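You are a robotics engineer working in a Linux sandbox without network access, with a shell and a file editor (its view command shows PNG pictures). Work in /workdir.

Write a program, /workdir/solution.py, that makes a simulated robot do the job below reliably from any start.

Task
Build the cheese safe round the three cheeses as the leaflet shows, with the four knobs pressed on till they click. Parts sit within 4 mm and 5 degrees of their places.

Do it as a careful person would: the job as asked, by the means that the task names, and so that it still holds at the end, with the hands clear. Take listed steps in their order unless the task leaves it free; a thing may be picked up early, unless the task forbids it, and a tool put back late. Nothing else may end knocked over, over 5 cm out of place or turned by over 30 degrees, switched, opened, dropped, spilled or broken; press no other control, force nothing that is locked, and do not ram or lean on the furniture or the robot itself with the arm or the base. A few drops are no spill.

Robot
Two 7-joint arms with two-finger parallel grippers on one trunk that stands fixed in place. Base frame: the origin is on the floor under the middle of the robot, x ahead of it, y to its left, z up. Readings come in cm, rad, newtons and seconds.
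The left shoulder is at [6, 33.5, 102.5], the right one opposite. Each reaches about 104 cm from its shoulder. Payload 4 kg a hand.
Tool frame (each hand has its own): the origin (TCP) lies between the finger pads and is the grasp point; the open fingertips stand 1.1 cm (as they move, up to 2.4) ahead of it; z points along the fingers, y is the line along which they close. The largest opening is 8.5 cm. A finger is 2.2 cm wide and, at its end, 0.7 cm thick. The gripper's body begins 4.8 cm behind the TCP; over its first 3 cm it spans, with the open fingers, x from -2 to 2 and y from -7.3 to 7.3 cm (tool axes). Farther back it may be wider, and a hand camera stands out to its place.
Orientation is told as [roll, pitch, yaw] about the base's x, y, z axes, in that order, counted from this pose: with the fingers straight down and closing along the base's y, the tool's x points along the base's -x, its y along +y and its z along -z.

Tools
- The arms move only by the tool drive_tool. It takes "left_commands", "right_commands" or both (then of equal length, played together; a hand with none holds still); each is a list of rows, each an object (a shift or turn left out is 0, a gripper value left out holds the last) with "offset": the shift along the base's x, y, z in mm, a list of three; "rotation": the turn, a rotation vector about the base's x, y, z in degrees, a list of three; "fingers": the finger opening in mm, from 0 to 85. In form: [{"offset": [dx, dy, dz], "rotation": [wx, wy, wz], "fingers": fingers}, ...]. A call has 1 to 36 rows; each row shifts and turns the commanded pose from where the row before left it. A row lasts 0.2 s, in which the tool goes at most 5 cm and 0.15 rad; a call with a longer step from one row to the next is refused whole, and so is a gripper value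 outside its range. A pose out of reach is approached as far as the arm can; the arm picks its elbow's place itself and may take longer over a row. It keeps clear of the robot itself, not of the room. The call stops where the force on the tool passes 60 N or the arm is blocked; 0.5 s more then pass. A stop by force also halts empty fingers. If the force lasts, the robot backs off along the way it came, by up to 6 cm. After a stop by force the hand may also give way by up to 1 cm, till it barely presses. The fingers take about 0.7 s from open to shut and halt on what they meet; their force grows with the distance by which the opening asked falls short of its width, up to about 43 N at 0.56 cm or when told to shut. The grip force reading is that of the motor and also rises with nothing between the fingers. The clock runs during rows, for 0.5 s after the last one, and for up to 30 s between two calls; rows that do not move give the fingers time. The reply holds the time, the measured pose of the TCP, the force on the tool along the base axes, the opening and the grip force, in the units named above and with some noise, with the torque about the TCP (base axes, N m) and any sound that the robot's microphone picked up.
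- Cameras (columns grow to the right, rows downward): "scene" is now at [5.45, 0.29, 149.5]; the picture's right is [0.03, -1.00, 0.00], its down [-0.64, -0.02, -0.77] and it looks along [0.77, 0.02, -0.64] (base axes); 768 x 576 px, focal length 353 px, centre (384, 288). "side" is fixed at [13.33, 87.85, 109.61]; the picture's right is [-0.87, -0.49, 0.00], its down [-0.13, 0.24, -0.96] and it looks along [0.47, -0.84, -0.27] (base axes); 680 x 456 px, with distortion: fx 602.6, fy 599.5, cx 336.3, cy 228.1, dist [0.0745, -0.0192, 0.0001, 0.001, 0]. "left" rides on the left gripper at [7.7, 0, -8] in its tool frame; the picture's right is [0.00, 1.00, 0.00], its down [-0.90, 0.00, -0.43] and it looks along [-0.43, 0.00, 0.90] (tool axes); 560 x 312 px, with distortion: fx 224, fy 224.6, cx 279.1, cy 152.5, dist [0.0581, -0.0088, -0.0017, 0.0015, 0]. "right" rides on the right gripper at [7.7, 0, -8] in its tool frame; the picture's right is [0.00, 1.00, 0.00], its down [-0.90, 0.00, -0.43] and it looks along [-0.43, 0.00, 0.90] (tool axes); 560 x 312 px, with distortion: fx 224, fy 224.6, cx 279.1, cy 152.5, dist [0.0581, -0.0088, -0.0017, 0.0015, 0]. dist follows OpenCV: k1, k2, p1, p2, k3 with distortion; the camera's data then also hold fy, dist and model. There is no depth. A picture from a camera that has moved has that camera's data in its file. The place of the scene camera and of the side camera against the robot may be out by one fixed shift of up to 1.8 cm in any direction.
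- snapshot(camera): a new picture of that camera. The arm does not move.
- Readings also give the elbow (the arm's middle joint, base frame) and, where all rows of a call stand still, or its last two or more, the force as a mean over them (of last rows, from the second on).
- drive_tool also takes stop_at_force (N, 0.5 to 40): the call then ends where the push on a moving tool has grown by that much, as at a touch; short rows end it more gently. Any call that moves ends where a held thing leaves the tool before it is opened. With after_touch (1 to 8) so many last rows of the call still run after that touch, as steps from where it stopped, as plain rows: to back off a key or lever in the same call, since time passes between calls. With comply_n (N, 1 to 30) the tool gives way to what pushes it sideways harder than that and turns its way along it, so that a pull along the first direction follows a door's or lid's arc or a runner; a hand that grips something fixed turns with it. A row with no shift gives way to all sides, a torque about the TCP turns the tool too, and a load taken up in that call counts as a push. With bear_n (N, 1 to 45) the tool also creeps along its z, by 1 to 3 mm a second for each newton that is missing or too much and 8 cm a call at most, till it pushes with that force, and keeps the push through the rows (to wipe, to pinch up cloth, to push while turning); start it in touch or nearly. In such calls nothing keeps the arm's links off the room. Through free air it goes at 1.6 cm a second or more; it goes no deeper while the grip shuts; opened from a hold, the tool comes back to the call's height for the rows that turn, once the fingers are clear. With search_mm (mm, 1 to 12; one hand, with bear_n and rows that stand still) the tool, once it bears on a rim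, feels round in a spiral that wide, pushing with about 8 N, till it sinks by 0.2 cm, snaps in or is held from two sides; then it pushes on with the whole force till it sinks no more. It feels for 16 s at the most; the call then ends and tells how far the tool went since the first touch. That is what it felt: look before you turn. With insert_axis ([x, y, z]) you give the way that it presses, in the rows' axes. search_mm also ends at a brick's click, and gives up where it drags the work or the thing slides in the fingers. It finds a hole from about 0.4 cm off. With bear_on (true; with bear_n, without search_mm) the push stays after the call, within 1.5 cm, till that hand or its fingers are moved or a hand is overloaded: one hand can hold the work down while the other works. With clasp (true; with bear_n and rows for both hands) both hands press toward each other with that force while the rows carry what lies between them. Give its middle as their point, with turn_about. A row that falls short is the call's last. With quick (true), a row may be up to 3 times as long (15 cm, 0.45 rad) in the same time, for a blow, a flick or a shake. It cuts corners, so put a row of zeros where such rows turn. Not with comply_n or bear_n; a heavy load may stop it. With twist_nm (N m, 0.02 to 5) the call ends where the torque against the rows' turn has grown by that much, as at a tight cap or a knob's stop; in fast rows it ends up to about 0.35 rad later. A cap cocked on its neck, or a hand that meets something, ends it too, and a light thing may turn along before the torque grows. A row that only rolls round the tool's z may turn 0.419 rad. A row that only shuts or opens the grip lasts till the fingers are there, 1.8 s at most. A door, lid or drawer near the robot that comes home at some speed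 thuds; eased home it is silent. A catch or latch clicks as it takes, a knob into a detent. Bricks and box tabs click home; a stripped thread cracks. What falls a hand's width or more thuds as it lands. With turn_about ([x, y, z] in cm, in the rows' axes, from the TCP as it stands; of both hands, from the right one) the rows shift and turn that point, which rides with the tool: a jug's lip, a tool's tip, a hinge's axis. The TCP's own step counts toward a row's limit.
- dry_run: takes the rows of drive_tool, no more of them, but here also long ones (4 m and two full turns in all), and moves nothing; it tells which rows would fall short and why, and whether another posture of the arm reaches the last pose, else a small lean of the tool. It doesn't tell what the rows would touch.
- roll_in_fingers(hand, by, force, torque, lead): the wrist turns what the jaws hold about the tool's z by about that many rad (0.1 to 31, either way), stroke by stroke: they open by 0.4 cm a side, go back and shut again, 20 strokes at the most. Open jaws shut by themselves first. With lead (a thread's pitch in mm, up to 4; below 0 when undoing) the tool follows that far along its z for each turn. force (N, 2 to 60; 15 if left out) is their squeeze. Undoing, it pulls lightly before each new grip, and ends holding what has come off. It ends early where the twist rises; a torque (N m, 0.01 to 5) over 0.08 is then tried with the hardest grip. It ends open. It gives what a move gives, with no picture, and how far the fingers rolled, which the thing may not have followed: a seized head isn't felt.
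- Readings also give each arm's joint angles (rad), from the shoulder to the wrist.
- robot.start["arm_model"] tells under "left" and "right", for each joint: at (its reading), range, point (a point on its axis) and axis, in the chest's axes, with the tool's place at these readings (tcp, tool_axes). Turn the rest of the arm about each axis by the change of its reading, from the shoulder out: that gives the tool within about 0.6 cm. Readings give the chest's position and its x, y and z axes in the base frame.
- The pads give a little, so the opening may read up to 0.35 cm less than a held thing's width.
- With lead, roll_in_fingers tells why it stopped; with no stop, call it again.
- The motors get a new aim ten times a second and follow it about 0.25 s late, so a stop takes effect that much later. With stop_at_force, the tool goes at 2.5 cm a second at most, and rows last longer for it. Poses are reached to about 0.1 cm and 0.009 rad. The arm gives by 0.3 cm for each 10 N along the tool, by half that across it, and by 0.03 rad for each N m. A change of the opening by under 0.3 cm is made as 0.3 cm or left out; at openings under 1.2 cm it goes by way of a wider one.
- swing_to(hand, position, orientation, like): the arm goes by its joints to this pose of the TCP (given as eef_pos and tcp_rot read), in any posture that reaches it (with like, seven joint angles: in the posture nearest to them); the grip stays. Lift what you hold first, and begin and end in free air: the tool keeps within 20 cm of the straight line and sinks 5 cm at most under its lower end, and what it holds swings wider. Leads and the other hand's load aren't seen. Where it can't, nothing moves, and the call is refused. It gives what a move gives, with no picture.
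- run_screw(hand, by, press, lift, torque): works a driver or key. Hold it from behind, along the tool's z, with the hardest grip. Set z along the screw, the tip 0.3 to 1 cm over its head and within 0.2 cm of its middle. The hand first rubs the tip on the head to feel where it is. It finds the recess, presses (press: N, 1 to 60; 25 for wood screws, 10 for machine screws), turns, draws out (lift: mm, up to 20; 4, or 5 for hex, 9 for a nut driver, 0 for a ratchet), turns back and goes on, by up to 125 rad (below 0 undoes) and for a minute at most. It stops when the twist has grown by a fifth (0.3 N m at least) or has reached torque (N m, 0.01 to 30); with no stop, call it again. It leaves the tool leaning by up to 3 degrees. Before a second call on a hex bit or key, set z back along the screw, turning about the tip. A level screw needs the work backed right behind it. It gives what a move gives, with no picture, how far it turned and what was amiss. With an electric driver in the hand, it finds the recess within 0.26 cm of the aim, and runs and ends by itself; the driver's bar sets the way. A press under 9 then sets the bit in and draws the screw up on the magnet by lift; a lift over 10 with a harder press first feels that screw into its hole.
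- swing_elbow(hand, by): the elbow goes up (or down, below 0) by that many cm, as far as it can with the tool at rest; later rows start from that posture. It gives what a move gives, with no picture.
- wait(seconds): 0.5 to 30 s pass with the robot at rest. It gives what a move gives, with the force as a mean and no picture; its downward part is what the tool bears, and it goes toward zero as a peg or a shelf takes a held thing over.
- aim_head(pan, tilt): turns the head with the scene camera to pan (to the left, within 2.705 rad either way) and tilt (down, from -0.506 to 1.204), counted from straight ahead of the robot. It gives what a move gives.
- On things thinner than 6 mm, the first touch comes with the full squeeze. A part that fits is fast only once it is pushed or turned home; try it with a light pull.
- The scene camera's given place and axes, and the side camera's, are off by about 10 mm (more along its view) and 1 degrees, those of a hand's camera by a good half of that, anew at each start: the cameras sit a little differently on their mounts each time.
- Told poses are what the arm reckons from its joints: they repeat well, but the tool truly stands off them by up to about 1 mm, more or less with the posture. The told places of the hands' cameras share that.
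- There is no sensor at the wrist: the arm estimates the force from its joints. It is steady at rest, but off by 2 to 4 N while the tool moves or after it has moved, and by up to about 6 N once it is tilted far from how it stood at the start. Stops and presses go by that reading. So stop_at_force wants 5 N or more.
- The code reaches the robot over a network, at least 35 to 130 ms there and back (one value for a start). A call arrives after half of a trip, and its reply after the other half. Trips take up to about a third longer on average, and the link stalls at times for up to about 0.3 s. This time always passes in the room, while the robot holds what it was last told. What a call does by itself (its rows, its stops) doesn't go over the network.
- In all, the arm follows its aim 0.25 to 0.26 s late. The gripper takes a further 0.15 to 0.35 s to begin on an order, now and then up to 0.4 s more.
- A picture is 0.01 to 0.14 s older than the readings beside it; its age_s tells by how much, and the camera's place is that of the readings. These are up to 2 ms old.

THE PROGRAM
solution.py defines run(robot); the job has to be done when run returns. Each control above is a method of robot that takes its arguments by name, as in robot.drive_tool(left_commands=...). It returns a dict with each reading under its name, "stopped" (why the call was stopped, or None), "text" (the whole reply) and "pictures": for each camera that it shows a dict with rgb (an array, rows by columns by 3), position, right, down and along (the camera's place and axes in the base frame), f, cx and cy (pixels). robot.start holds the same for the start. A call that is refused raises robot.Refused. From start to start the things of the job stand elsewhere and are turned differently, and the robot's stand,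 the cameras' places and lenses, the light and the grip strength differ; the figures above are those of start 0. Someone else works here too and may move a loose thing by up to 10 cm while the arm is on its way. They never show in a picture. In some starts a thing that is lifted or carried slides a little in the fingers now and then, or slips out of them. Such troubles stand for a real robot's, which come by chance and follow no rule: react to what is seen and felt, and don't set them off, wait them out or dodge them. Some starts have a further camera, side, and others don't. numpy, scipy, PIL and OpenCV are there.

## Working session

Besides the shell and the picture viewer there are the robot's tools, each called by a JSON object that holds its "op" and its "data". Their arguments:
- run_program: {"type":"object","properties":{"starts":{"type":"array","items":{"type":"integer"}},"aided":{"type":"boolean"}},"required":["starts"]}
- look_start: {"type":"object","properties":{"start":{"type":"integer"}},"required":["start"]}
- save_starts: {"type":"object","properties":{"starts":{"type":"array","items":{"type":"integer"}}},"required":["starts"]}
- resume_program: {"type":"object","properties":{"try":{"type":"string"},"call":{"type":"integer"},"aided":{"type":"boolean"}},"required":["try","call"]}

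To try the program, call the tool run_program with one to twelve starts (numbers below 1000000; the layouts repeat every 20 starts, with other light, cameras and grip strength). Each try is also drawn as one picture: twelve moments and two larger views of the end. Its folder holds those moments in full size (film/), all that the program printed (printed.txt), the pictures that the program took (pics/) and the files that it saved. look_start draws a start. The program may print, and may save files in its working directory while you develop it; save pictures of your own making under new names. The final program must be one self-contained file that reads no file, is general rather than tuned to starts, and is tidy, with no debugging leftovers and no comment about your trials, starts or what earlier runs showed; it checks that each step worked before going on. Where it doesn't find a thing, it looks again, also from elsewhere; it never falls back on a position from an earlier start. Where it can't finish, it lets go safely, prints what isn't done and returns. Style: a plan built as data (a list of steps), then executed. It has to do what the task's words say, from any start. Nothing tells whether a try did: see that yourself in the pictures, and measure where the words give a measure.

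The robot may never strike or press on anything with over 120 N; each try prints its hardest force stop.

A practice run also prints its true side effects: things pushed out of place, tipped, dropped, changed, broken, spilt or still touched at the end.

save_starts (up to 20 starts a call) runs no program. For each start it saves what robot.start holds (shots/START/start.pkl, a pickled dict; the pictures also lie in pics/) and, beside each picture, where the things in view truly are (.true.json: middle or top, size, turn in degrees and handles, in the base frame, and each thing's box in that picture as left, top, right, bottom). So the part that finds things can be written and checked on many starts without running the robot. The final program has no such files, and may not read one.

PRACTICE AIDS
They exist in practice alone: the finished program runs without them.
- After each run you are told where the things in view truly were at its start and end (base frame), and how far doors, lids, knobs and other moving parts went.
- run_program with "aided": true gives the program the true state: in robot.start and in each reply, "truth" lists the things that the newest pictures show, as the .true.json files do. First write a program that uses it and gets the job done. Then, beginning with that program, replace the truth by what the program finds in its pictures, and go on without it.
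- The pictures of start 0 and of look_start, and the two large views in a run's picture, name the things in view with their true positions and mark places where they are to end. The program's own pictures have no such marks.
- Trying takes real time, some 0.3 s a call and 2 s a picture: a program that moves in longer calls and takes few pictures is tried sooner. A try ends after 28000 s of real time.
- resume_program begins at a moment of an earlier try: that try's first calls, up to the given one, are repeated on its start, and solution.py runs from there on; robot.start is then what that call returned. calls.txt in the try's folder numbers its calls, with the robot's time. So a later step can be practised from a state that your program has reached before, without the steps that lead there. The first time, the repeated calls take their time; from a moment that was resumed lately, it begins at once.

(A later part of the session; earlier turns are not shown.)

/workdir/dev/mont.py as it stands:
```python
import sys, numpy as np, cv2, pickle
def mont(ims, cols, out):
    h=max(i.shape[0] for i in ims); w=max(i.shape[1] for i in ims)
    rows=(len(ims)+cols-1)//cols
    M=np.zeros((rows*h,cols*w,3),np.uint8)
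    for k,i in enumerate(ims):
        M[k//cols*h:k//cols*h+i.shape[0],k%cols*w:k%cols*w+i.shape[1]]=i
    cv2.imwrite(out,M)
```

```bash
cd /workdir; sed -n 331,640p dev/src/f_job.py; cat dev/src/g_plan.py
```

```text
                              + 5 * max(0, arm.sticks_out(taking), arm.sticks_out(leaving))
                              + sum((6 + 30 * kind.fallen) * np.cos(np.radians(heading_of(taking) - barred)) ** 2
                                    for barred in part.barred))
                options.append((grasp, taking, leaving))
        for margin, penalty in ((0.4, 0), (0.15, 3)):
            for grasp, taking, leaving in sorted(options, key=lambda option: option[0].cost):
                if (self.is_free(taking, kind.width + kind.play, margin, [part])
                        and self.is_free(leaving, kind.width + 0.8, margin, [part])):
                    grasp.cost += penalty
                    yield grasp

    def choose(self, name):
        options = [next(self.grasps(part, name), None) for part in self.loose if part.kind.name == SEATS[name][0].name]
        if not any(options):
            raise Trouble(f"there is no way to take the {name} to its place")
        return min(filter(None, options), key=lambda grasp: grasp.cost + apart(grasp.part.pose, self.floor) / 100)

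    def approach(self, name):
        """Goes over a part and looks, till it is where the grasp expects it."""
        sought = SEATS[name][0]
        arm = self.use(sought.hand)
        for _ in range(6):
            if self.missing(sought):
                self.take_stock(sought.hand, [self.vacant[sought]] if sought in self.vacant else [])
            for knob in [part for part in self.loose if part.unsure]:
                self.survey(knob)
            if self.missing(sought):
                continue
            grasp = self.choose(name)
            part, kind, expected = grasp.part, grasp.kind, grasp.tool
            arm.fingers(kind.width + kind.play)
            arm.travel(arm.within_reach(shift(z=kind.reach_over + 4.5) @ expected), CLEAR + 2)
            view = arm.view().among(self.bodies([part]))
            found = self.see_part(view, part)
            if not found:
                self.loose.remove(part)
                self.vacant.setdefault(sought, part.pose)
                continue
            part.pose = found[0].pose
            if apart(expected, grasp.tool) < 1 and abs(wrap(heading_of(expected) - heading_of(grasp.tool))) < 10:
                return grasp, view
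        raise Trouble(f"the {sought.name} is not where it was seen")

    def straddle(self, grasp, earlier):
        """Lowers the open fingers round the part, and centres them on what a last look shows."""
        part, kind, arm, tool = grasp.part, grasp.kind, self.arms[grasp.kind.hand], grasp.tool
        over = shift(z=kind.reach_over + 0.6) @ tool
        arm.go(over)
        arm.settle(over, (0, 0, 2), 0.08)
        if arm.feel([tool], 12, 0.4):
            part.barred += (heading_of(tool),)
            raise Trouble(f"the fingers met something on their way to the {kind.name}")
        view, spread = arm.view().among(self.bodies([part])), kind.doubt * (0.6, 0.6, 2.5, 1, 1, 0.6)
        seen = best_fit([earlier, view], kind.shape, [part.pose], spread, kind.handle(part.pose))
        if min(seen.support, fit([view], kind.shape, seen.pose, spread / 3).support + 0.1) < SEEN:
            raise Trouble(f"the {kind.name} is not between the fingers")
        part.pose = seen.pose
        if np.linalg.norm((grasp.tool - tool)[:3, 3]) > 0.8:
            raise Trouble(f"the {kind.name} is not midway between the fingers")
        arm.settle(grasp.tool, (0, 0, 2), 0.06)

    def pick(self, name):
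        grasp, view = self.approach(name)
        kind, arm = grasp.kind, self.arms[grasp.kind.hand]
        self.straddle(grasp, view)
        if not (arm.take_softly(kind.width, kind.soft) if kind.soft else arm.take(kind.width)):
            arm.fingers(kind.width + kind.play)
            raise Trouble(f"the fingers missed the {kind.name}")
        self.loose.remove(grasp.part)
        self.held = grasp
        if grasp.part.ground == TRAY:
            self.vacant[kind] = grasp.part.pose
        off = apply(inverse(arm.pose), grasp.tool[:3, 3]) * (1, 0, 1)
        grasp.in_hand = grasp.as_taken = shift(*off) @ inverse(grasp.grip)
        arm.go(shift(z=max(kind.stands, 1)) @ arm.pose, 0.8)

    def fetch(self, name):
        """Ends with a part in the hand that can go on the seat as it is held."""
        kind = SEATS[name][0]
        for _ in range(8):
            grasp = self.held
            if grasp is None:
                self.draw_floor_near()
                if kind is ROOF:
                    self.measure_for(self.choose(name))
                self.pick(name)
            elif grasp.kind.fallen:
                self.put_down(grasp, self.floor @ grasp.seat, unsure=True)
            elif self.reach(grasp, self.floor @ grasp.seat @ inverse(grasp.in_hand)) < -1:
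                self.put_down(grasp, grasp.part.pose)
            else:
                return grasp
        raise Trouble(f"no {kind.name} could be taken up the right way")

    def measure_for(self, grasp):
        """Looks at the safe from where the hand will be, before it holds a part that hides the safe."""
        arm = self.use(grasp.kind.hand)
        arm.fingers(WIDE)
        for _ in range(3):
            before = self.floor
            arm.travel(arm.within_reach(shift(z=5) @ before @ grasp.seat @ grasp.grip), CLEAR + 3)
            if self.see_safe(arm.view(), 12) and apart(before, self.floor) < 1:
                return
        raise Trouble("the safe is not where it was seen")

    # ---- seating it

    def look_past(self, grasp):
        """A view past the held part, which is measured in it.

        A slide is believed only if it shows against a second background too. Then the hand has moved for that.
        """
        arm = self.arms[grasp.kind.hand]
        views = [arm.view()]
        in_hand = grasp.seen_in(views)
        if grasp.has_moved_to(in_hand):
            height = max(arm.pose[2, 3], self.carry_height(inverse(in_hand)))
            aside = shift(*-3 * unit(arm.pose[:3, 0] * (1, 1, 0))) @ at_level(arm.pose, height)
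            arm.travel(arm.within_reach(aside), height)
            views.append(arm.view())
            in_hand = grasp.seen_in(views)
        grasp.in_hand = in_hand
        return views[-1].among([(grasp.kind.shape, arm.pose @ in_hand)])

    def carry(self, grasp, goal):
        """Up with room to spare, as the part may slide down in the fingers, across and down."""
        self.arms[grasp.kind.hand].travel(goal, self.carry_height(inverse(grasp.in_hand)) + 2.2)

    def line_up(self, grasp):
        """Carries the part to the safe, and measures both in one picture."""
        kind, arm = grasp.kind, self.arms[grasp.kind.hand]
        toward, sideways, up = kind.glance
        sure = apart(arm.pose @ grasp.in_hand, self.floor @ grasp.seat) < 1
        for radius in (0, 0, 3, 14, 14, 14):
            entry = shift(z=kind.entry) @ self.floor @ grasp.seat @ inverse(grasp.in_hand)
            if self.reach(grasp, entry) < -1:
                raise Trouble(f"the seat of the {grasp.name} is out of reach")
            stands = [shift(*apply(turn(z=heading_of(entry)), (toward, side * sideways, up))) @ entry for side in (1, -1)]
            stand = min(stands, key=lambda pose: apart(pose, shift(*arm.shoulder)))
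            height = self.carry_height(inverse(grasp.in_hand))
            low = stand[2, 3] < height - 2
            stand = arm.within_reach(stand if sure and low else at_level(stand, max(height, stand[2, 3])))
            self.carry(grasp, stand)
            before, view = self.floor, self.look_past(grasp)
            steady = self.see_safe(view, radius) and apart(before, self.floor) < 0.8
            if kind is ROOF and apart(before, self.floor) < 0.5:
                self.floor = before
            if steady and (sure or not low) and arm.pose[2, 3] < stand[2, 3] + 2:
                return
            sure = steady
        raise Trouble("the safe is not where it was seen")

    def sink(self, arm, goal, pace):
        """Feels its way down, on past stops that prove to be nothing, and tells how far it fell short."""
        for _ in range(3):
            before = arm.pose[2, 3]
            if not arm.feel([goal], 8, pace) or arm.pose[2, 3] < goal[2, 3] + 0.3 or before - arm.pose[2, 3] < 0.1:
                break
        return arm.pose[2, 3] - goal[2, 3]

    def lower(self, grasp, seated):
        """Lowers the held part till it is seated, and tells whether it got there."""
        kind, arm = grasp.kind, self.arms[grasp.kind.hand]
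        over = shift(z=kind.entry + (0.9 if kind.swings else 0.5)) @ seated
        arm.go(at_level(over, max(arm.pose[2, 3], over[2, 3])))
        arm.go(over, 1.5)
        arm.settle(over, grasp.in_hand[:3, 3])
        entered = not kind.entry or self.sink(arm, shift(z=kind.entry - (2 if kind.swings else 0.7)) @ seated, 0.1) < 0.4
        if entered and kind.swings:
            entered = abs(rotation_vector(grasp.seen_in([arm.view()]) @ inverse(grasp.in_hand))[1]) < 5
        if entered and self.sink(arm, shift(z=-0.1) @ seated, 0.3 if kind.swings else 0.15) < 0.4 + kind.entry / 5:
            return True
        arm.go(at_level(arm.pose, over[2, 3] + (2 if kind.swings else 0.5)), 1)
        return False

    def put_in(self, grasp):
        """Tries the seat, and a little to each side. What needs no holder is taken anew after that."""
        misses = [(0, 0), (0, 0), *circle(0.12, count=4)] if grasp.kind is not ROOF else [(0, 0)]
        for miss in misses:
            self.line_up(grasp)
            if self.lower(grasp, shift(*miss) @ self.floor @ grasp.seat @ inverse(grasp.in_hand)):
                return
        if not grasp.kind.stands and grasp.part.ground == TRAY:
            self.put_down(grasp, grasp.part.pose, unsure=grasp.kind is KNOB)
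        raise Trouble(f"the {grasp.kind.name} would not go in")

    def put_down(self, grasp, place, unsure=False):
        """Leaves the held part loose on its tray, in its holder if it has one."""
        arm, tool = self.arms[grasp.kind.hand], place @ inverse(grasp.in_hand)
        over = shift(z=grasp.kind.stands + 1.5) @ tool
        self.carry(grasp, over)
        for miss in [(0, 0), *circle(0.12, count=4)]:
            arm.settle(shift(*miss) @ over, grasp.in_hand[:3, 3])
            if self.sink(arm, shift(*miss, -0.05) @ tool, 0.15) < 1:
                break
            arm.go(over, 1)
        else:
            self.sink(arm, tool, 0.15)
        self.let_go(grasp)
        foot = place if not grasp.kind.fallen else shift(*apply(place, (0, 0, grasp.kind.hold))[:2], TRAY)
        self.loose.append(Part(grasp.kind, foot, grasp.part.ground, unsure=unsure))

    def let_go(self, grasp):
        kind, arm = grasp.kind, self.arms[grasp.kind.hand]
        self.held = None
        arm.fingers(kind.width + 0.8)
        arm.go(shift(z=kind.reach_over + 1) @ arm.pose, 1.5)

    def inspect(self, name):
        """Makes sure that a built part sits on its seat. If it doesn't, it counts as loose again."""
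        part = self.built[name]
        kind, arm = part.kind, self.use(part.kind.hand)
        top = apply(self.floor @ part.pose, (0, 0, kind.shape.height))
        arm.go(arm.within_reach(at_level(arm.pose, max(arm.pose[2, 3] + 3, CLEAR + 2))))
        arm.fingers(WIDE)
        views = []
        for view in itertools.chain([arm.view()], self.views_of(arm, top, 22)):
            self.see_safe(view, 1) or self.see_safe(view, 14)
            place = self.floor @ part.pose
            views.append(view.among(self.bodies([part]) + [(FLOOR.shape, self.floor)]))
            found = self.see_part(views[-1], Part(kind, place, place[2, 3]))
            if found and kind.sits(place, found[0].pose):
                return
        del self.built[name]
        starts = [seen.pose for seen in found] + [shift(z=z) @ place for z in np.arange(0, kind.entry + 0.5, 0.5)]
        seen = best_fit(views, kind.shape, starts, kind.doubt * (1, 1, 3, 1, 1, 1))
        if seen.support > SEEN:
            self.loose.append(Part(kind, seen.pose, seen.pose[2, 3]))
        self.knob_fell |= kind is KNOB
        raise Trouble(f"the {name} is not on its seat")

    def build_in(self, name):
        """Puts a part on its seat unless it is there already, and checks it."""
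        if name not in self.built:
            grasp = self.fetch(name)
            self.clicks_before = self.link.clicks
            self.put_in(grasp)
            self.built[name] = Part(grasp.kind, grasp.seat)
            self.let_go(grasp)
        self.inspect(name)

    def fasten(self, name):
        self.build_in(name)
        if self.link.clicks == self.clicks_before:
            self.press_home(self.built[name])
            self.inspect(name)

    def press_home(self, knob):
        """Presses a knob with the shut fingertips till it clicks."""
        arm = self.arms[KNOB.hand]
        top = apply(self.floor @ knob.pose, (0, 0, KNOB.shape.height))
        touches = [hand_pose(top, yaw_of(self.floor), lean) @ shift(z=-pad_reach(0)) for lean in LEANS]
        touch = next((pose for pose in touches if arm.slack(shift(z=3) @ pose) > 0.5), touches[-1])
        arm.travel(shift(z=3) @ touch, touch[2, 3] + 3)
        arm.fingers(0)
        arm.go(shift(z=0.6) @ touch, 1.5)
        arm.settle(shift(z=0.6) @ touch, (0, 0, pad_reach(0)), 0.08)
        rest = arm.reading("force")[2]
        for _ in range(25):
            drift = (touch - arm.pose)[:2, 3]
            arm.drive([{"offset": [*(3 * drift), -1.5]}] * 2)
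            too_far = arm.reading("force")[2] - rest > 38 or arm.pose[2, 3] < touch[2, 3] - 0.7
            if self.link.clicks > self.clicks_before or too_far:
                break
        for _ in range(25):
            if arm.pose[2, 3] > touch[2, 3] + 0.3:
                break
            drift = (touch - arm.pose)[:2, 3]
            arm.drive([{"offset": [*(2 * drift), 2.5]}] * 3)
        arm.rise(touch[2, 3] + 3)
        if self.link.clicks == self.clicks_before:
            raise Trouble("the knob did not click")

    # ---- after trouble

    def note_slip(self, grasp, arm):
        """A part that slipped out is first sought on its seat, if it was over that, or else where it came from."""
        self.held = None
        if apart(arm.pose @ grasp.in_hand, self.floor @ grasp.seat) < 1 and not grasp.kind.fallen:
            self.built[grasp.name] = Part(grasp.kind, grasp.seat)
        elif grasp.kind.name == KNOB.name:
            self.knob_fell = True
        else:
            self.loose.append(grasp.part)

    def recover(self):
        """Brings the empty hands up, ready for another go."""
        for arm in self.arms.values():
            if not arm.grip:
                if self.held and self.held.kind.hand == arm.side:
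                    self.note_slip(self.held, arm)
                arm.fingers(min(WIDE, arm.reading("width") + 0.4))
                arm.rise(CLEAR + 3)
                arm.fingers(WIDE)

    def give_up(self):
        """Puts a held part back where it was taken from, and takes the hands clear."""
        self.recover()
        if self.held:
            self.put_down(self.held, self.held.part.pose)
        self.use(None)

# ---------------------------------------------------------------- the plan

ATTEMPTS = 6


@dataclass(frozen=True)
class Step:
    what: str
    action: callable
    arguments: tuple = ()


def seat(kind, x, y, z, yaw=0.0):
    return kind, shift(x, y, z) @ turn(z=yaw)


def each(verb, action, *names):
    return [Step(f"{verb} the {name}", action, (name,)) for name in names]


POST_FOOT = FLOOR_HEIGHT - TENON
ROOF_FOOT = POST_FOOT + POST_TOP
KNOB_FOOT = ROOF_FOOT + ROOF_THICKNESS + 0.1

# Where the leaflet shows each part, in the floor's frame.
SEATS = {"back left post": seat(POST, 7.2, 7.2, POST_FOOT, 0),
         "back right post": seat(POST, 7.2, -7.2, POST_FOOT, -90),
         "front left post": seat(POST, -7.2, 7.2, POST_FOOT, 90),
         "front right post": seat(POST, -7.2, -7.2, POST_FOOT, 180),
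         "camembert": seat(CAMEMBERT, 2.4, 2.8, FLOOR_HEIGHT),
         "blue cheese wedge": seat(WEDGE, 2.4, -3.4, FLOOR_HEIGHT),
         "gouda block": seat(GOUDA, -3.4, 0, FLOOR_HEIGHT, -90),
         "left panel": seat(PANEL, 0, 7.2, FLOOR_HEIGHT, 90),
         "back panel": seat(PANEL, 7.2, 0, FLOOR_HEIGHT),
         "right panel": seat(PANEL, 0, -7.2, FLOOR_HEIGHT, 90),
         "roof": seat(ROOF, 0, 0, ROOF_FOOT),
         "door": seat(DOOR, -7.2, 0, FLOOR_HEIGHT),
         "back left knob": seat(KNOB, 7.8, 7.8, KNOB_FOOT),
         "back right knob": seat(KNOB, 7.8, -7.8, KNOB_FOOT),
         "front left knob": seat(KNOB, -7.8, 7.8, KNOB_FOOT),
         "front right knob": seat(KNOB, -7.8, -7.8, KNOB_FOOT)}

PLAN = [
    Step("move the arms aside", Job.get_ready),
    Step("find the floor", Job.find_floor),
    Step("bring the floor within reach", Job.draw_floor_near),
    Step("calibrate the left camera", Job.calibrate_camera, ("left",)),
    Step("calibrate the right camera", Job.calibrate_camera, ("right",)),
    Step("find the posts, panels, door and knobs", Job.take_stock, ("right",)),
    *each("stand", Job.build_in, "back left post", "back right post", "front left post", "front right post"),
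    Step("find the cheeses and the roof", Job.take_stock, ("left",)),
    *each("set down", Job.build_in, "camembert", "blue cheese wedge", "gouda block"),
    *each("check", Job.build_in, "camembert", "blue cheese wedge"),
    *each("slide in", Job.build_in, "left panel", "back panel", "right panel"),
    *each("put on", Job.build_in, "roof"),
    *each("slide in", Job.build_in, "door"),
    *each("press on", Job.fasten, "back left knob", "back right knob", "front left knob", "front right knob"),
    Step("take the hands clear", Job.use, (None,)),
]


def carry_out(job, step):
    """Tries a step till it works. Returns the last trouble if it never does."""
    last = None
    for _ in range(ATTEMPTS):
        try:
            if last:
                job.recover()
            step.action(job, *step.arguments)
            return None
        except Trouble as trouble:
            last = trouble
    return last


def run(robot):
    job = Job(robot)
    for number, step in enumerate(PLAN):
        trouble = carry_out(job, step)
        if trouble:
            carry_out(job, Step("let go safely", Job.give_up))
            print(f"Stopped: {trouble}. Not done: " + "; ".join(s.what for s in PLAN[number:]))
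            return
    print("The cheese safe is built.")
```

```bash
cd /workdir; cat dev/hooks.py dev/build.py dev/sum.py dev/x_tip.py dev/ov.py dev/lg.sh; ls dev; ls runs | tail -30
```

```text
# ======== development hooks (not part of the final program)
import pickle, time, traceback, functools, inspect as _insp
_LOG=open('log.txt','w'); _SN=[]; _ST={'n':0,'step':'','truth':None,'job':None,'t0':time.time()}
np.set_printoptions(precision=2,suppress=True,linewidth=200)
def log(*a): print(*a,file=_LOG,flush=True)
def tilt_of(pose): return np.degrees(np.arccos(np.clip(abs(pose[2, 2]), 0, 1)))
def ps(T): return '(%.2f %.2f %.2f y%.1f t%.1f)'%(*T[:3,3],yaw_of(T),tilt_of(T))
def six(T): return '[%.2f %.2f %.2f | %.1f %.1f %.1f]'%(*T[:3,3],*rotation_vector(T))
_call=Link.call
def _c(self,tool,**a):
    r=_call(self,tool,**a); _ST['n']+=1
    if 'truth' in r: _ST['truth']=r['truth']
    for h,sg in(('left',1),('right',-1)):
        if sg*r[h+'_elbow'][1]>max(59,_ST.get('el'+h,0)+1): log('    ELBOW #%d'%_ST['n'],tool,r[h+'_elbow'],r[h+'_eef_pos'],np.degrees(r[h+'_tcp_rot']).round(),np.round(r[h+'_joint angles'],1))
        _ST['el'+h]=max(_ST.get('el'+h,0),sg*r[h+'_elbow'][1])
    extra={k:v for k,v in r.items() if k not in self.robot.start and 'allow a turn' not in k and 'mean force' not in k and k!='truth'}
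    h=a.get('hand') or ('left' if 'left_commands' in a else 'right')
    rows=a.get(h+'_commands',[])
    if r['stopped'] or extra or tool=='swing_elbow' or (tool=='drive_tool' and 'click' in _ST['step'] and r[h+'_force'][2]>6) or 'stop_at_force' in a or 'bear_n' in a or 0:
        log('    #%d'%_ST['n'],'t%.0f'%r['clock'],h[0],{k:v for k,v in a.items() if 'commands' not in k} or rows[0].get('fingers',''),r[h+'_eef_pos'],'F',r[h+'_force'],'w',r[h+'_width'],r[h+'_grip_force'],str(r['stopped'] or '')[:150],str(extra or '')[:260])
    return r
Link.call=_c
def _p(self,camera):
    self.call('wait',seconds=0.5); r=self.robot.snapshot(camera=camera); _ST['n']+=1
    p=r['pictures'][camera]; q=dict(p); job=_ST['job']
    q.update(cam=camera,name=_ST['step'],truth=r.get('truth'),last={k:v for k,v in self.readings.items() if k not in('pictures','truth','text')},
             mount=job.arms[camera].mount if camera in job.arms else None,floor=job.floor,call=_ST['n'],
             loose=[(x.kind.name,x.pose) for x in job.loose],built=[(x.kind.name,x.pose) for x in job.built.values()])
    _SN.append(q); _ST['pic']=len(_SN)-1
    if r.get('truth'): _ST['truth']=r['truth']
    return p
Link.picture=_p
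_fit=fit
def fit(*a,**k):
    s=_fit(*a,**k); _ST.setdefault('fits',[]).append(s); return s
def _wrap(cls,name,after):
    f=getattr(cls,name)
    @functools.wraps(f)
    def g(self,*a,**k):
        _ST['fits']=[]; r=f(self,*a,**k); after(self,r,*a,**k); return r
    setattr(cls,name,g)
def _sup(): return ' '.join('%.2f'%s.support for s in sorted(_ST['fits'],key=lambda s:-s.support)[:5])
def _tr(name): return [(t['centre'],t['yaw'],t['tilt']) for t in (_ST['truth'] or []) if name in t['name']]
def _caller(): return [f.function for f in _insp.stack(0) if f.function in('recognise','approach','inspect','straddle','lower','survey')][:1]
_wrap(Job,'recognise',lambda s,r,view,kind,*a,**k: log('  p%d'%_ST['pic'],'recognise',kind.name,['%.0f,%.0f:%.2f'%(*x.pose[:2,3],x.support) for x in r]))
_wrap(Job,'take_stock',lambda s,r,side,*a: log('  stock',[x.kind.name+ps(x.kind.handle(x.pose))[:-6] for x in s.loose if x.kind.hand==side]))
def _part(s,r,view,part):
    c=_caller()
    if c==['approach']: log('  p%d'%_ST['pic'],'near',part.kind.name,*([six(inverse(part.kind.handle(part.pose))@part.kind.handle(r[0].pose)),'%.2f'%r[0].support,ps(r[0].pose)] if r else ['NONE',_sup()]))
    if c==['inspect']: log('  p%d'%_ST['pic'],'inspect',*([six(inverse(part.kind.handle(part.pose))@part.kind.handle(r[0].pose)),'%.2f'%r[0].support] if r else ['NONE',_sup()]))
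_wrap(Job,'see_part',_part)
_bf=best_fit
def best_fit(views,shape,poses,*a):
    r=_bf(views,shape,poses,*a)
    if len(views)>1: log('  p%d'%_ST['pic'],'twoview' if _caller()!=['survey'] else 'hypo',six(inverse(a[1])@r.pose@inverse(poses[0])@a[1] if a[1:] else inverse(poses[0])@r.pose),'%.2f'%r.support,ps(r.pose),*(['last %.2f'%_fit(views[-1:],shape,r.pose,a[0]/3).support] if a[1:] else []))
    return r
_wrap(Job,'see_safe',lambda s,r,*a,**k: log('  p%d'%_ST['pic'],'safe',bool(r),ps(s.floor),_sup(),_tr('floor')))
def _held(s,r,views):
    _SN[-1]['held']=(s.kind.name,s.in_hand,r); _SN[-1]['grasp']=(s.as_taken,_caller())
    pads=shift(z=pad_reach(s.kind.width)-s.kind.bite)
    log('  p%d'%_ST['pic'],'held',six(inverse(pads)@r@inverse(s.in_hand)@pads),'%.2f'%_ST['fits'][0].support,'%.2f'%max(x.support for x in _ST['fits']),*(['2VIEWS'] if len(views)>1 else []),*(['entered'] if _caller()==['lower'] else []))
_wrap(Grasp,'seen_in',_held)
_wrap(Job,'survey',lambda s,r,k: log('  p%d'%_ST['pic'],'SURVEY',[({UPTURNED_KNOB:'upturned',LYING_KNOB:'lying',KNOB:'upright'}.get(p.kind),ps(p.pose)) for p in s.loose[-1:]],_tr('knob')))
_wrap(Job,'put_down',lambda s,r,g,place,**k: log('  PUTDOWN',ps(place)))
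_wrap(Job,'pull_floor',lambda s,r,way: log('  pulled',way,ps(s.floor)))
_wrap(Job,'choose',lambda s,r,*a: log('  choose',ps(r.part.pose),'pick h%.0f lean %.0f pitch %.0f -> h%.0f cost %.1f'%(heading_of(r.tool),tilt_of(r.grip),r.pitch,heading_of(s.floor@r.seat@r.grip),r.cost)))
def _slip(s,r,g,arm):
    log('  SLIP',g.name,'tool',ps(arm.pose),'picked',ps(g.part.pose)); s.link.picture(arm.side); log('  TRUTH',_tr(g.part.kind.name))
_wrap(Job,'note_slip',_slip)
_wrap(Job,'hints',lambda s,r,*a: log('  p%d'%_ST['pic'],'hints',[x[:2,3].round(0).tolist() for x in r[:8]]))
_sq=Arm.squeeze
def _q(self,o):
    f=_sq(self,o); log('    squeeze #%d %.3f -> w %.2f F %.1f'%(_ST['n'],o,self.reading('width'),f),self.reading('eef_pos')); return f
Arm.squeeze=_q
_set=Arm.settle
def _s(self,goal,point,*a):
    n=_ST['n']; _set(self,goal,point,*a); _ST['n']-n>4 and log('    settle',_ST['n']-n,(apply(self.pose,point)-apply(goal,point)),'J',np.round(self.reading('joint angles'),1))
Arm.settle=_s
_cal=calibrate
def calibrate(*a):
    r=_cal(*a); log('  calibrate',six(r[0]),ps(r[1]),'%.3f'%r[2]); return r
_init=Job.__init__
_STATES=[]
def _i(self,robot):
    st=_ST.get('resume')
    if st: robot.start['arm_model']=st['model']
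    _init(self,robot); _ST['job']=self
    if st:
        K={k.name:k for k in PARTS}; _ST['n']=st['n']; self.floor=st['floor']
        self.loose=[Part(K[n],T) for n,T in st['loose']]; self.built={n:Part(SEATS[n][0],T) for n,T in st['built'].items()}
        self.loose=[p for p in self.loose if p.kind.name not in _ST.get('forget',())]
        for h in self.arms: self.arms[h].mount=st['mount'][h]
        PLAN[:]=PLAN[[s.what for s in PLAN].index(st['what']):]
Job.__init__=_i
def _step(st):
    def act(job,*a):
        _STATES.append(dict(what=st.what,n=_ST['n'],floor=job.floor,loose=[(x.kind.name,x.pose) for x in job.loose],built={n:x.pose for n,x in job.built.items()},mount={h:a.mount for h,a in job.arms.items()},model=job.link.robot.start['arm_model']))
        _ST['step']=st.what; log('== %s  (call %d, %.0f s real)'%(st.what,_ST['n'],time.time()-_ST['t0']))
        try: return getattr(Job,st.action.__name__)(job,*a)
        except Trouble as e: log('  TROUBLE',repr(e)); raise
    return Step(st.what,act,st.arguments)
PLAN=[_step(s) for s in PLAN]
_run=run
def run(robot):
    try: _run(robot)
    except Exception as e: log(traceback.format_exc()); print('EXC',repr(e),_ST['step'])
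    finally: pickle.dump(_SN,open('snaps.pkl','wb')); pickle.dump(_STATES,open('states.pkl','wb')); log('elbows',_ST.get('elleft'),_ST.get('elright'),'calls',_ST['n'],'real %.0f'%(time.time()-_ST['t0']))
"""build.py [final] [resume RUN STEP] [extra.py ...]"""
import glob,sys,pickle,base64
args=sys.argv[1:]
s='\n\n'.join(open(f).read().strip('\n')+'\n' for f in sorted(glob.glob('/workdir/dev/src/*.py')))
if 'final' not in args:
    s+=open('/workdir/dev/hooks.py').read()
    if 'resume' in args:
        k=args.index('resume'); run,step=args[k+1:k+3]; del args[k:k+3]
        folder=sorted(glob.glob(f'/workdir/runs/{run}*'))[0]
        st=[x for x in pickle.load(open(folder+'/states.pkl','rb')) if step in x['what']][0]
        print(folder.split('/')[-1],'call',st['n'],st['what'])
        s+='\n_ST["resume"]=pickle.loads(__import__("base64").b64decode(%r))\n'%base64.b64encode(pickle.dumps(st))
    for f in args: s+='\n'+open(f).read()
open('/workdir/solution.py','w').write(s); compile(s,'solution.py','exec'); print(len(s.splitlines()),'lines')
"""sum.py RUN : what is unusual in the logs"""
import sys,glob,re
for f in sorted(glob.glob(f'/workdir/runs/{sys.argv[1]}*/log.txt')):
    L=open(f).read().split('\n'); print('##',f.split('/')[-2],[l for l in L if 'calls' in l][-1:], 'swings',sum("'by'" in l for l in L),'snaps',sum('snap' in l for l in L))
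    step=''; ch=[]; sq=0
    for l in L:
        out=None
        if l.startswith('=='): step=re.sub(r'(stand|set down|slide in|put on|press on) the |  \(.*','',l[3:]); sq=0
        elif 'TROUBLE' in l or 'Error' in l or 'leant' in l or 'thud' in l: out=l
        elif 'stopped in' in l and 'changed by as much' not in l: out=l
        elif 'squeeze' in l:
            sq+=1
            if float(re.search(r'F (\S+)',l)[1])>3.3 and ' 0.000' not in l or sq==12: out=l
        elif 'NONE' in l: out=l
        elif ' near ' in l or 'twoview' in l:
            m=re.search(r'\[(.*?)\] (\S+)',l); v=[float(x) for x in m[1].replace('|','').split()]
            if max(map(abs,v[:3]))>(0.6 if 'near' in l else 0.25) or float(m[2])<0.55 or max(map(abs,v[3:]))>4: out=l
        elif ' inspect ' in l:
            m=re.search(r'\[(.*?)\] (\S+)',l); v=[float(x) for x in m[1].replace('|','').split()]
            if any(k in step for k in('camem','wedge','gouda')) and 'check' not in step: ch.append('%.2f,%.2f,%.1f(%d)'%(v[0],v[1],v[5],sq))
            if max(abs(v[0]),abs(v[1]))>(0.4 if 'panel' in step or 'door' in step else 0.22) or abs(v[2])>0.3 or float(m[2])<0.55 or max(map(abs,v[3:]))>2: out=l.split('[(')[0]
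        elif ' held [' in l:
            m=re.search(r'\[(.*?)\] (.*)',l); v=[float(x) for x in m[1].replace('|','').split()]
            if max(map(abs,v[:3]))>0.3 or max(map(abs,v[3:]))>2 or max(map(float,m[2].split()))<0.45: out=l
        elif ' safe ' in l:
            if 'False' in l or float(re.search(r'\) (\S+)',l)[1])<0.55: out=l.split('[(')[0]
        elif 'recognise' in l and '[]' in l: out=l
        elif 'TRUTH' in l or 'SLIP' in l: out=l
        if out: print('  ',step,'|',re.sub(r'\s+',' ',out)[:int(sys.argv[2]) if len(sys.argv)>2 else 170])
    print('   cheeses',*ch)
# practice only: tips knobs over on purpose, so that standing them up can be tried
_fasten=Job.fasten
def _tipover(job,name,heading,twice=False,away=(0,0)):
    part=min((p for p in job.loose if p.kind is KNOB),key=lambda p:p.pose[1,3]); home=part.pose
    ch=Job.choose; de=Job.destinations
    def dest(self,p,n):
        spot=inverse(self.floor)@shift(*(home[:2,3]+away),TRAY)
        return [(spot@turn(z=w)@shift(z=1.35)@turn(y=-72*sg)@shift(z=-1.05),abs(wrap(w-heading))/5) for w in every(15) for sg in ((1,) if p.kind is LYING_KNOB else (1,))]
    Job.destinations=dest
    for rep in range(1+twice):
        if rep==0: part.kind=replace(KNOB,leans=(-30,42),hold=1.05,fallen=True)
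        else:
            part=job.loose[-1]; job.survey(part); part=job.loose[-1]
            part.pose=part.pose@turn(z=180)   # so that it goes over on its head
        Job.choose=lambda s,n: next(s.grasps(part,n))
        job.pick(name); g=job.held; job.put_down(g,job.floor@g.seat)
    Job.choose=ch; Job.destinations=de
    job.arms['right'].rise(CLEAR+3); job.loose[-1].unsure=True; job.knob_fell=True; job.vacant[KNOB]=home
def fasten(job,name):
    for t in _TIPS.pop(name,()): _tipover(job,name,*t); job.link.picture('right'); log('  TIPPED',_tr('knob'))
    _fasten(job,name)
Job.fasten=fasten
"""ov.py scale cols RUN:idx[:kind][:truth] ... overlays of the program's belief (taken from the NEXT picture's record) or of the truth"""
import sys; sys.path.insert(0,'/workdir/dev')
from lib import *
ims=[]; C={}
for a in sys.argv[3:]:
    f=a.split(':'); S=C.setdefault(f[0],load(f[0])); k=int(f[1]); p=S[k]; q=S[min(k+1,len(S)-1)]
    v=View(p,p['mount'])
    items=[(n,T) for n,T in q['loose']]+[(n,q['floor']@T) for n,T in q['built']]+([('floor',q['floor'])] if q['floor'] is not None else [])
    if 'truth' in f: items=truthposes(p['truth'])
    if 'held' in p and 'truth' not in f: items.append((p['held'][0],toolpose(p)@p['held'][2]))
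    if len(f)>2 and f[2]: items=[x for x in items if x[0] in f[2].split(',')]
    ims.append(overlay(v,[(SHAPES[n],T) for n,T in items],sc=float(sys.argv[1]),label=a[4:]))
mont(ims,int(sys.argv[2]),'/workdir/view/a.png')
#!/bin/bash
# lg.sh RUN [from-step] [to-step]
f=$(ls -d /workdir/runs/$1*|head -1)/log.txt
awk -v a="$2" -v b="$3" 'BEGIN{p=(a=="")} /^==/{ if(a!=""&&index($0,a))p=1; else if(b!=""&&index($0,b))p=0 } p' $f | sed -e 's/ \[(\[.*$//' -e "s/{'stop_at_force': \([0-9.]*\)}/S\1/" | cut -c1-${W:-210}
base.py
base2.py
base3.py
bench.py
build.py
cam.py
dims.py
e1.py
e15.py
e2.py
e3.py
e4.py
e5.py
e6.py
e7.py
e8.py
e9.py
ed.py
hooks.py
leaf.py
leaf2.py
leaf3.py
lg.sh
lib.py
mont.py
mount31.pkl
ov.py
reach.py
show.py
src
src_030
sum.py
t1.py
t10.py
t11.py
t12.py
t13.py
t14.py
t15.py
t16.py
t17.py
t2.py
t20.py
t21.py
t22.py
t23.py
t3.py
t4.py
t5.py
t6.py
t7.py
t8.py
t9.py
tr.py
truth.py
x.py
x_par.py
x_tip.py
024_start3
024_start5
025_start0
026_start0
027_start5
028_start0
028_start10
028_start17
028_start2
028_start3
028_start5
029_start0
029_start17
029_start3
029_start4
030_start1
030_start11
030_start12
030_start13
030_start14
030_start15
030_start16
030_start18
030_start6
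030_start7
030_start8
030_start9
031_start14
032_start14
033_start14
```

```bash
cd /workdir; W=200 bash dev/lg.sh 033 | grep -v "^    #" | head -90; cat dev/lib.py dev/t21.py dev/t22.py dev/t13.py | head -120
```

```text
== press on the back left knob  (call 598, 0 s real)
  p0 near knob [0.10 -0.15 -0.10 | 0.0 0.0 0.0] 0.80 (36.82 -42.89 74.26 y-0.0 t0.0)
  p1 twoview [0.10 0.02 0.16 | 0.0 0.0 0.0] 0.75 (36.92 -42.87 74.42 y-0.0 t0.0) last 0.87
    squeeze #616 0.000 -> w 2.08 F 25.6 [37.69, -42.91, 77.42]
  PUTDOWN (36.98 -43.70 75.43 y-75.0 t72.0)
  TIPPED []
  p5 hypo [-0.11 0.09 -0.04 | 0.0 0.0 0.0] 0.53 (36.61 -42.64 74.36 y-0.0 t0.0)
  p5 hypo [0.16 -0.10 -0.12 | 0.0 0.0 -75.1] 0.75 (36.55 -42.64 74.28 y104.9 t0.0)
  p5 hypo [-0.16 0.07 0.12 | 0.0 0.0 0.0] 0.49 (36.56 -42.67 74.52 y-0.0 t0.0)
  p5 SURVEY [('lying', '(36.55 -42.64 74.28 y104.9 t0.0)')] []
  p6 near knob [0.07 -0.14 -0.09 | 0.0 0.0 0.0] 0.86 (37.63 -37.74 74.26 y-0.0 t0.0)
  p7 twoview [0.13 0.01 0.18 | 0.0 0.0 0.0] 0.77 (37.76 -37.73 74.44 y-0.0 t0.0) last 0.83
    squeeze #670 0.000 -> w 2.08 F 25.9 [38.57, -37.72, 77.36]
  PUTDOWN (38.06 -36.74 75.43 y60.0 t72.0)
  TIPPED []
  p11 hypo [0.00 -0.06 -0.02 | 0.0 0.0 0.0] 0.50 (37.57 -37.66 74.38 y-0.0 t0.0)
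  p11 hypo [0.08 0.09 -0.15 | 0.0 0.0 60.5] 0.69 (37.48 -37.69 74.25 y-119.5 t0.0)
  p11 hypo [-0.01 -0.07 0.15 | 0.0 0.0 0.0] 0.56 (37.56 -37.67 74.55 y-0.0 t0.0)
  p11 SURVEY [('lying', '(37.48 -37.69 74.25 y-119.5 t0.0)')] []
  p12 near knob [-0.06 -0.09 -0.12 | 0.0 0.0 0.0] 0.88 (38.48 -32.59 74.28 y-0.0 t0.0)
  p13 twoview [0.09 0.00 0.12 | 0.0 0.0 0.0] 0.80 (38.57 -32.59 74.41 y-0.0 t0.0) last 0.84
    squeeze #714 0.000 -> w 2.08 F 25.9 [39.4, -32.6, 77.34]
  PUTDOWN (38.34 -33.21 75.43 y-135.0 t72.0)
  TIPPED []
  p17 hypo [-0.12 0.39 -0.10 | 0.0 0.0 0.0] 0.61 (38.92 -32.11 74.30 y-0.0 t0.0)
  p17 hypo [0.13 -0.12 -0.15 | 0.0 0.0 162.4] 0.53 (38.92 -32.38 74.25 y-17.6 t0.0)
  p17 hypo [-0.17 0.42 0.14 | 0.0 0.0 0.0] 0.61 (38.88 -32.08 74.54 y-0.0 t0.0)
  p17 SURVEY [('upright', '(38.88 -32.08 74.54 y-0.0 t0.0)')] []
  p18 near knob [0.06 -0.14 -0.05 | 0.0 0.0 0.0] 0.86 (39.31 -27.48 74.29 y-0.0 t0.0)
  p19 twoview [0.08 0.01 0.12 | 0.0 0.0 0.0] 0.78 (39.40 -27.47 74.41 y-0.0 t0.0) last 0.86
    squeeze #763 0.000 -> w 2.08 F 25.7 [40.28, -27.47, 77.34]
    ELBOW #771 drive_tool [25.29, -60.0, 128.3] [38.92, -28.81, 77.12] [   0.   42. -105.] [-0.9  0.9 -0.6  2.3 -0.9  0.4  2.7]
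  PUTDOWN (39.51 -26.38 75.43 y75.0 t72.0)
  p22 hypo [0.22 -0.11 -0.36 | 0.0 0.0 0.0] 0.52 (39.48 -27.45 74.04 y-0.0 t0.0)
  p22 hypo [0.06 0.09 -0.21 | 0.0 0.0 74.9] 0.73 (39.19 -27.43 74.19 y-105.1 t0.0)
  p22 hypo [0.01 -0.08 0.12 | 0.0 0.0 0.0] 0.50 (39.26 -27.42 74.52 y-0.0 t0.0)
  p22 SURVEY [('lying', '(39.19 -27.43 74.19 y-105.1 t0.0)')] []
  p23 near knob [0.04 -0.02 0.09 | 0.0 0.0 -1.7] 0.86 (39.23 -27.39 74.28 y73.2 t0.0)
  TROUBLE Trouble('the fingers met something on their way to the knob')
== press on the back left knob  (call 806, 149 s real)
  p24 near knob [-0.00 0.02 0.02 | 0.0 0.0 0.5] 0.87 (39.20 -27.39 74.29 y73.7 t0.0)
  TROUBLE Trouble('the fingers met something on their way to the knob')
== press on the back left knob  (call 817, 157 s real)
  p25 near knob [-0.01 -0.00 -0.01 | 0.0 0.0 -0.6] 0.85 (39.20 -27.40 74.28 y73.0 t0.0)
  TROUBLE Trouble('the fingers met something on their way to the knob')
== press on the back left knob  (call 829, 166 s real)
  p26 near knob [-0.00 -0.01 -0.00 | 0.0 0.0 0.3] 0.86 (39.22 -27.41 74.28 y73.3 t0.0)
  TROUBLE Trouble('the fingers met something on their way to the knob')
== press on the back left knob  (call 840, 174 s real)
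  p27 near knob [0.01 0.03 0.01 | 0.0 0.0 0.1] 0.87 (39.19 -27.39 74.29 y73.4 t0.0)
  TROUBLE Trouble('the fingers met something on their way to the knob')
== press on the back left knob  (call 851, 182 s real)
  p28 near knob [0.01 -0.01 -0.00 | 0.0 0.0 0.4] 0.86 (39.21 -27.39 74.29 y73.8 t0.0)
  TROUBLE Trouble('the fingers met something on their way to the knob')
elbows 34.92 60.0 calls 865 real 191
import glob, pickle, sys, os
for f in sorted(glob.glob('/workdir/dev/src/*.py')): exec(compile(open(f).read(),f,'exec'))
sys.path.insert(0,'/workdir/dev')
from mont import mont
np.set_printoptions(precision=3,suppress=True,linewidth=200)
def tilt_of(pose): return np.degrees(np.arccos(np.clip(abs(pose[2, 2]), 0, 1)))
def load(run): return pickle.load(open(sorted(glob.glob(f'/workdir/runs/{run}*/snaps.pkl'))[0],'rb'))
def TT(truth,name): return [t for t in truth if name in t['name']]
def toolpose(p):
    h=p['cam']; T=shift(*p['last'][h+'_eef_pos']); T[:3,:3]=Rotation.from_euler('xyz',p['last'][h+'_tcp_rot']).as_matrix()@np.diag([-1.,1,-1]); return T
def tpose(t,dyaw=90): return shift(*t['centre'][:2],t['foot_top_z'][0])@turn(z=t['yaw']+dyaw)
def overlay(v,items,sc=2,crop=None,pad=25,flip=True,label=None):
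    im=v.image[:,:,::-1].clip(0,255).astype(np.uint8); px=[v.edges(s,T)[1] for s,T in items]; o=np.zeros(2)
    if crop:
        a=np.concatenate(px) if sum(map(len,px)) else v.size[None]/2; c=(a.min(0)+a.max(0))/2 if crop is True or len(crop)==2 else np.array(crop[2:]); wh=(a.max(0)-a.min(0)+2*pad) if crop is True else np.array(crop[:2])
        wh=np.minimum(wh,v.size).astype(int); o=np.clip(c-wh/2,0,v.size-wh).astype(int); im=im[o[1]:o[1]+wh[1],o[0]:o[0]+wh[0]]
    im=cv2.resize(im,None,fx=sc,fy=sc,interpolation=cv2.INTER_CUBIC)
    for k,a in enumerate(px):
        for q in a: cv2.circle(im,tuple((((q-o+.5)*sc-.5)*16).astype(int).tolist()),20,[(0,255,0),(255,255,0),(255,0,255),(0,0,255)][k%4],-1,cv2.LINE_AA,4)
    if flip and v.size[1]==312: im=im[::-1,::-1].copy()
    if label is not None: cv2.putText(im,str(label),(5,18),0,.55,(0,255,255),1)
    return im
NAMES={'floor':'floor','post':'post','panel':'panel','door':'door','knob':'knob','roof':'roof','camembert':'camembert','wedge':'wedge','gouda':'gouda'}
def truthposes(T):
    out=[]
    for k in NAMES:
        for t in TT(T,k):
            P=tpose(t,0 if k in('post','wedge','gouda','camembert') else 90)
            if k=='door' and t['tilt']==3: P=P@shift(-.35)@turn(y=3)
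            out.append((k,P))
    return out
SHAPES={k.name:k.shape for k in PARTS+(FLOOR,)}
KINDS={k.name:k for k in PARTS+(FLOOR,)}
"""crops round the fallen knob"""
import sys; sys.path.insert(0,'/workdir/dev')
from lib import *
ims=[]
for run,idx in (('030_start12',(92,93,94,95,96)),('030_start6',(90,91,92,93,94))):
    S=load(run)
    for k in idx:
        p=S[k]; v=View(p,p['mount']); t=[t for t in TT(p['truth'],'knob') if t['tilt']>45]
        if not t: ims.append(np.zeros((360,360,3),np.uint8)); continue
        c=v.project(np.array(t[0]['centre'])); d=np.linalg.norm(v.eye-t[0]['centre']); r=int(2.4/d*224)
        im=cv2.getRectSubPix(v.image[:,:,::-1].astype(np.uint8),(2*r,2*r),tuple(map(float,c)))
        im=cv2.resize(im,(360,360),interpolation=cv2.INTER_CUBIC)[::-1,::-1].copy()
        cv2.putText(im,'%d h%.0f yaw%.0f d%.0f'%(k,heading_of(toolpose(p)),t[0]['yaw'],d),(5,18),0,.55,(0,255,255),1); ims.append(im)
    print(t)
mont(ims,5,'/workdir/view/a.png')
import sys; sys.path.insert(0,'/workdir/dev')
from lib import *
def ks(foot,fh,fil,r=1.05,h=2.0):
    return Shape(0.15).turned([(foot,0),(r-0.02,fh)]+dome(r,h,fil)).patch("brass", at_height(circle(0.5, count=5), 1.0))
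LY=shift(-1,0,1.05)@turn(y=90); UP=shift(z=2)@turn(y=180)
data=[]
for run,idx in (('030_start12',(93,95)),('030_start6',(91,93))):
    S=load(run); t=[t for t in TT(S[idx[0]]['truth'],'knob') if t['tilt']>45][0]
    data.append(([View(S[k],S[k]['mount'],[(finger_shape(S[k]['last']['right_width']),toolpose(S[k]))]) for k in idx],t['centre']))
for par in [(0.9,.25,.55),(0.95,.12,.55),(1.0,.1,.55),(0.95,.12,.45),(0.95,.12,.35),(0.9,.15,.45),(0.9,.15,.65),(0.85,.2,.5)]:
    s=ks(*par); out=[]
    for V,c in data:
        for v in V:
            P=shift(c[0],c[1],TRAY); sp=[.5,.5,.15,0,0,0]
            ly=sorted([fit([v],s.moved(LY),P@turn(z=a),sp[:5]+[8]) for a in range(0,360,20)],key=lambda x:-x.support)
            other=[x for x in ly if abs(wrap(yaw_of(x.pose)-yaw_of(ly[0].pose)))>45][0]
            out.append('%.2f@%.0f (%.2f@%.0f u%.2f d%.2f)'%(ly[0].support,yaw_of(ly[0].pose),other.support,yaw_of(other.pose),fit([v],s,P,sp).support,fit([v],s.moved(UP),P,sp).support))
    print(par,*out)
import sys,time; sys.path.insert(0,'/workdir/dev')
from lib import *
class J(Job):
    def __init__(s,p):
        s.floor=p['floor']; s.loose=[Part(KINDS[n],T) for n,T in p['loose']]; s.built={k:Part(KINDS[n],T) for k,(n,T) in enumerate(p['built'])}
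def mk(p):
    T=toolpose(p); return J(p),View(p,None if p['mount'] is None or np.allclose(p['mount'],np.eye(4)) else p['mount'],[(finger_shape(p['last'][p['cam']+'_width']),T)]),T
def ps(T): return '(%.2f %.2f %.2f y%.1f t%.1f)'%(*T[:3,3],yaw_of(T),tilt_of(T))
if __name__=='__main__':
  S=load('024_start3'); ims=[]
  for k in (36,37,38):
    p=S[k]; j,v,T=mk(p); bl=[(SHAPES[p['held'][0]],T@p['held'][2])] if 'held' in p else []
    print(k,ps(j.floor),TT(p['truth'],'floor')[0]['centre'],TT(p['truth'],'floor')[0]['yaw'])
    for r in (0,1):
        j.floor=p['floor']; t=time.time(); j.see_safe(v,r,bl); print(r,ps(j.floor),time.time()-t)
        if k>36: ims.append(overlay(v,[(FLOOR.shape,j.floor)]+[(q.kind.shape,j.floor@q.pose) for q in j.frame()],sc=1.7,label='%d r%d'%(k,r)))
  mont(ims,2,'/workdir/view/a.png')
```

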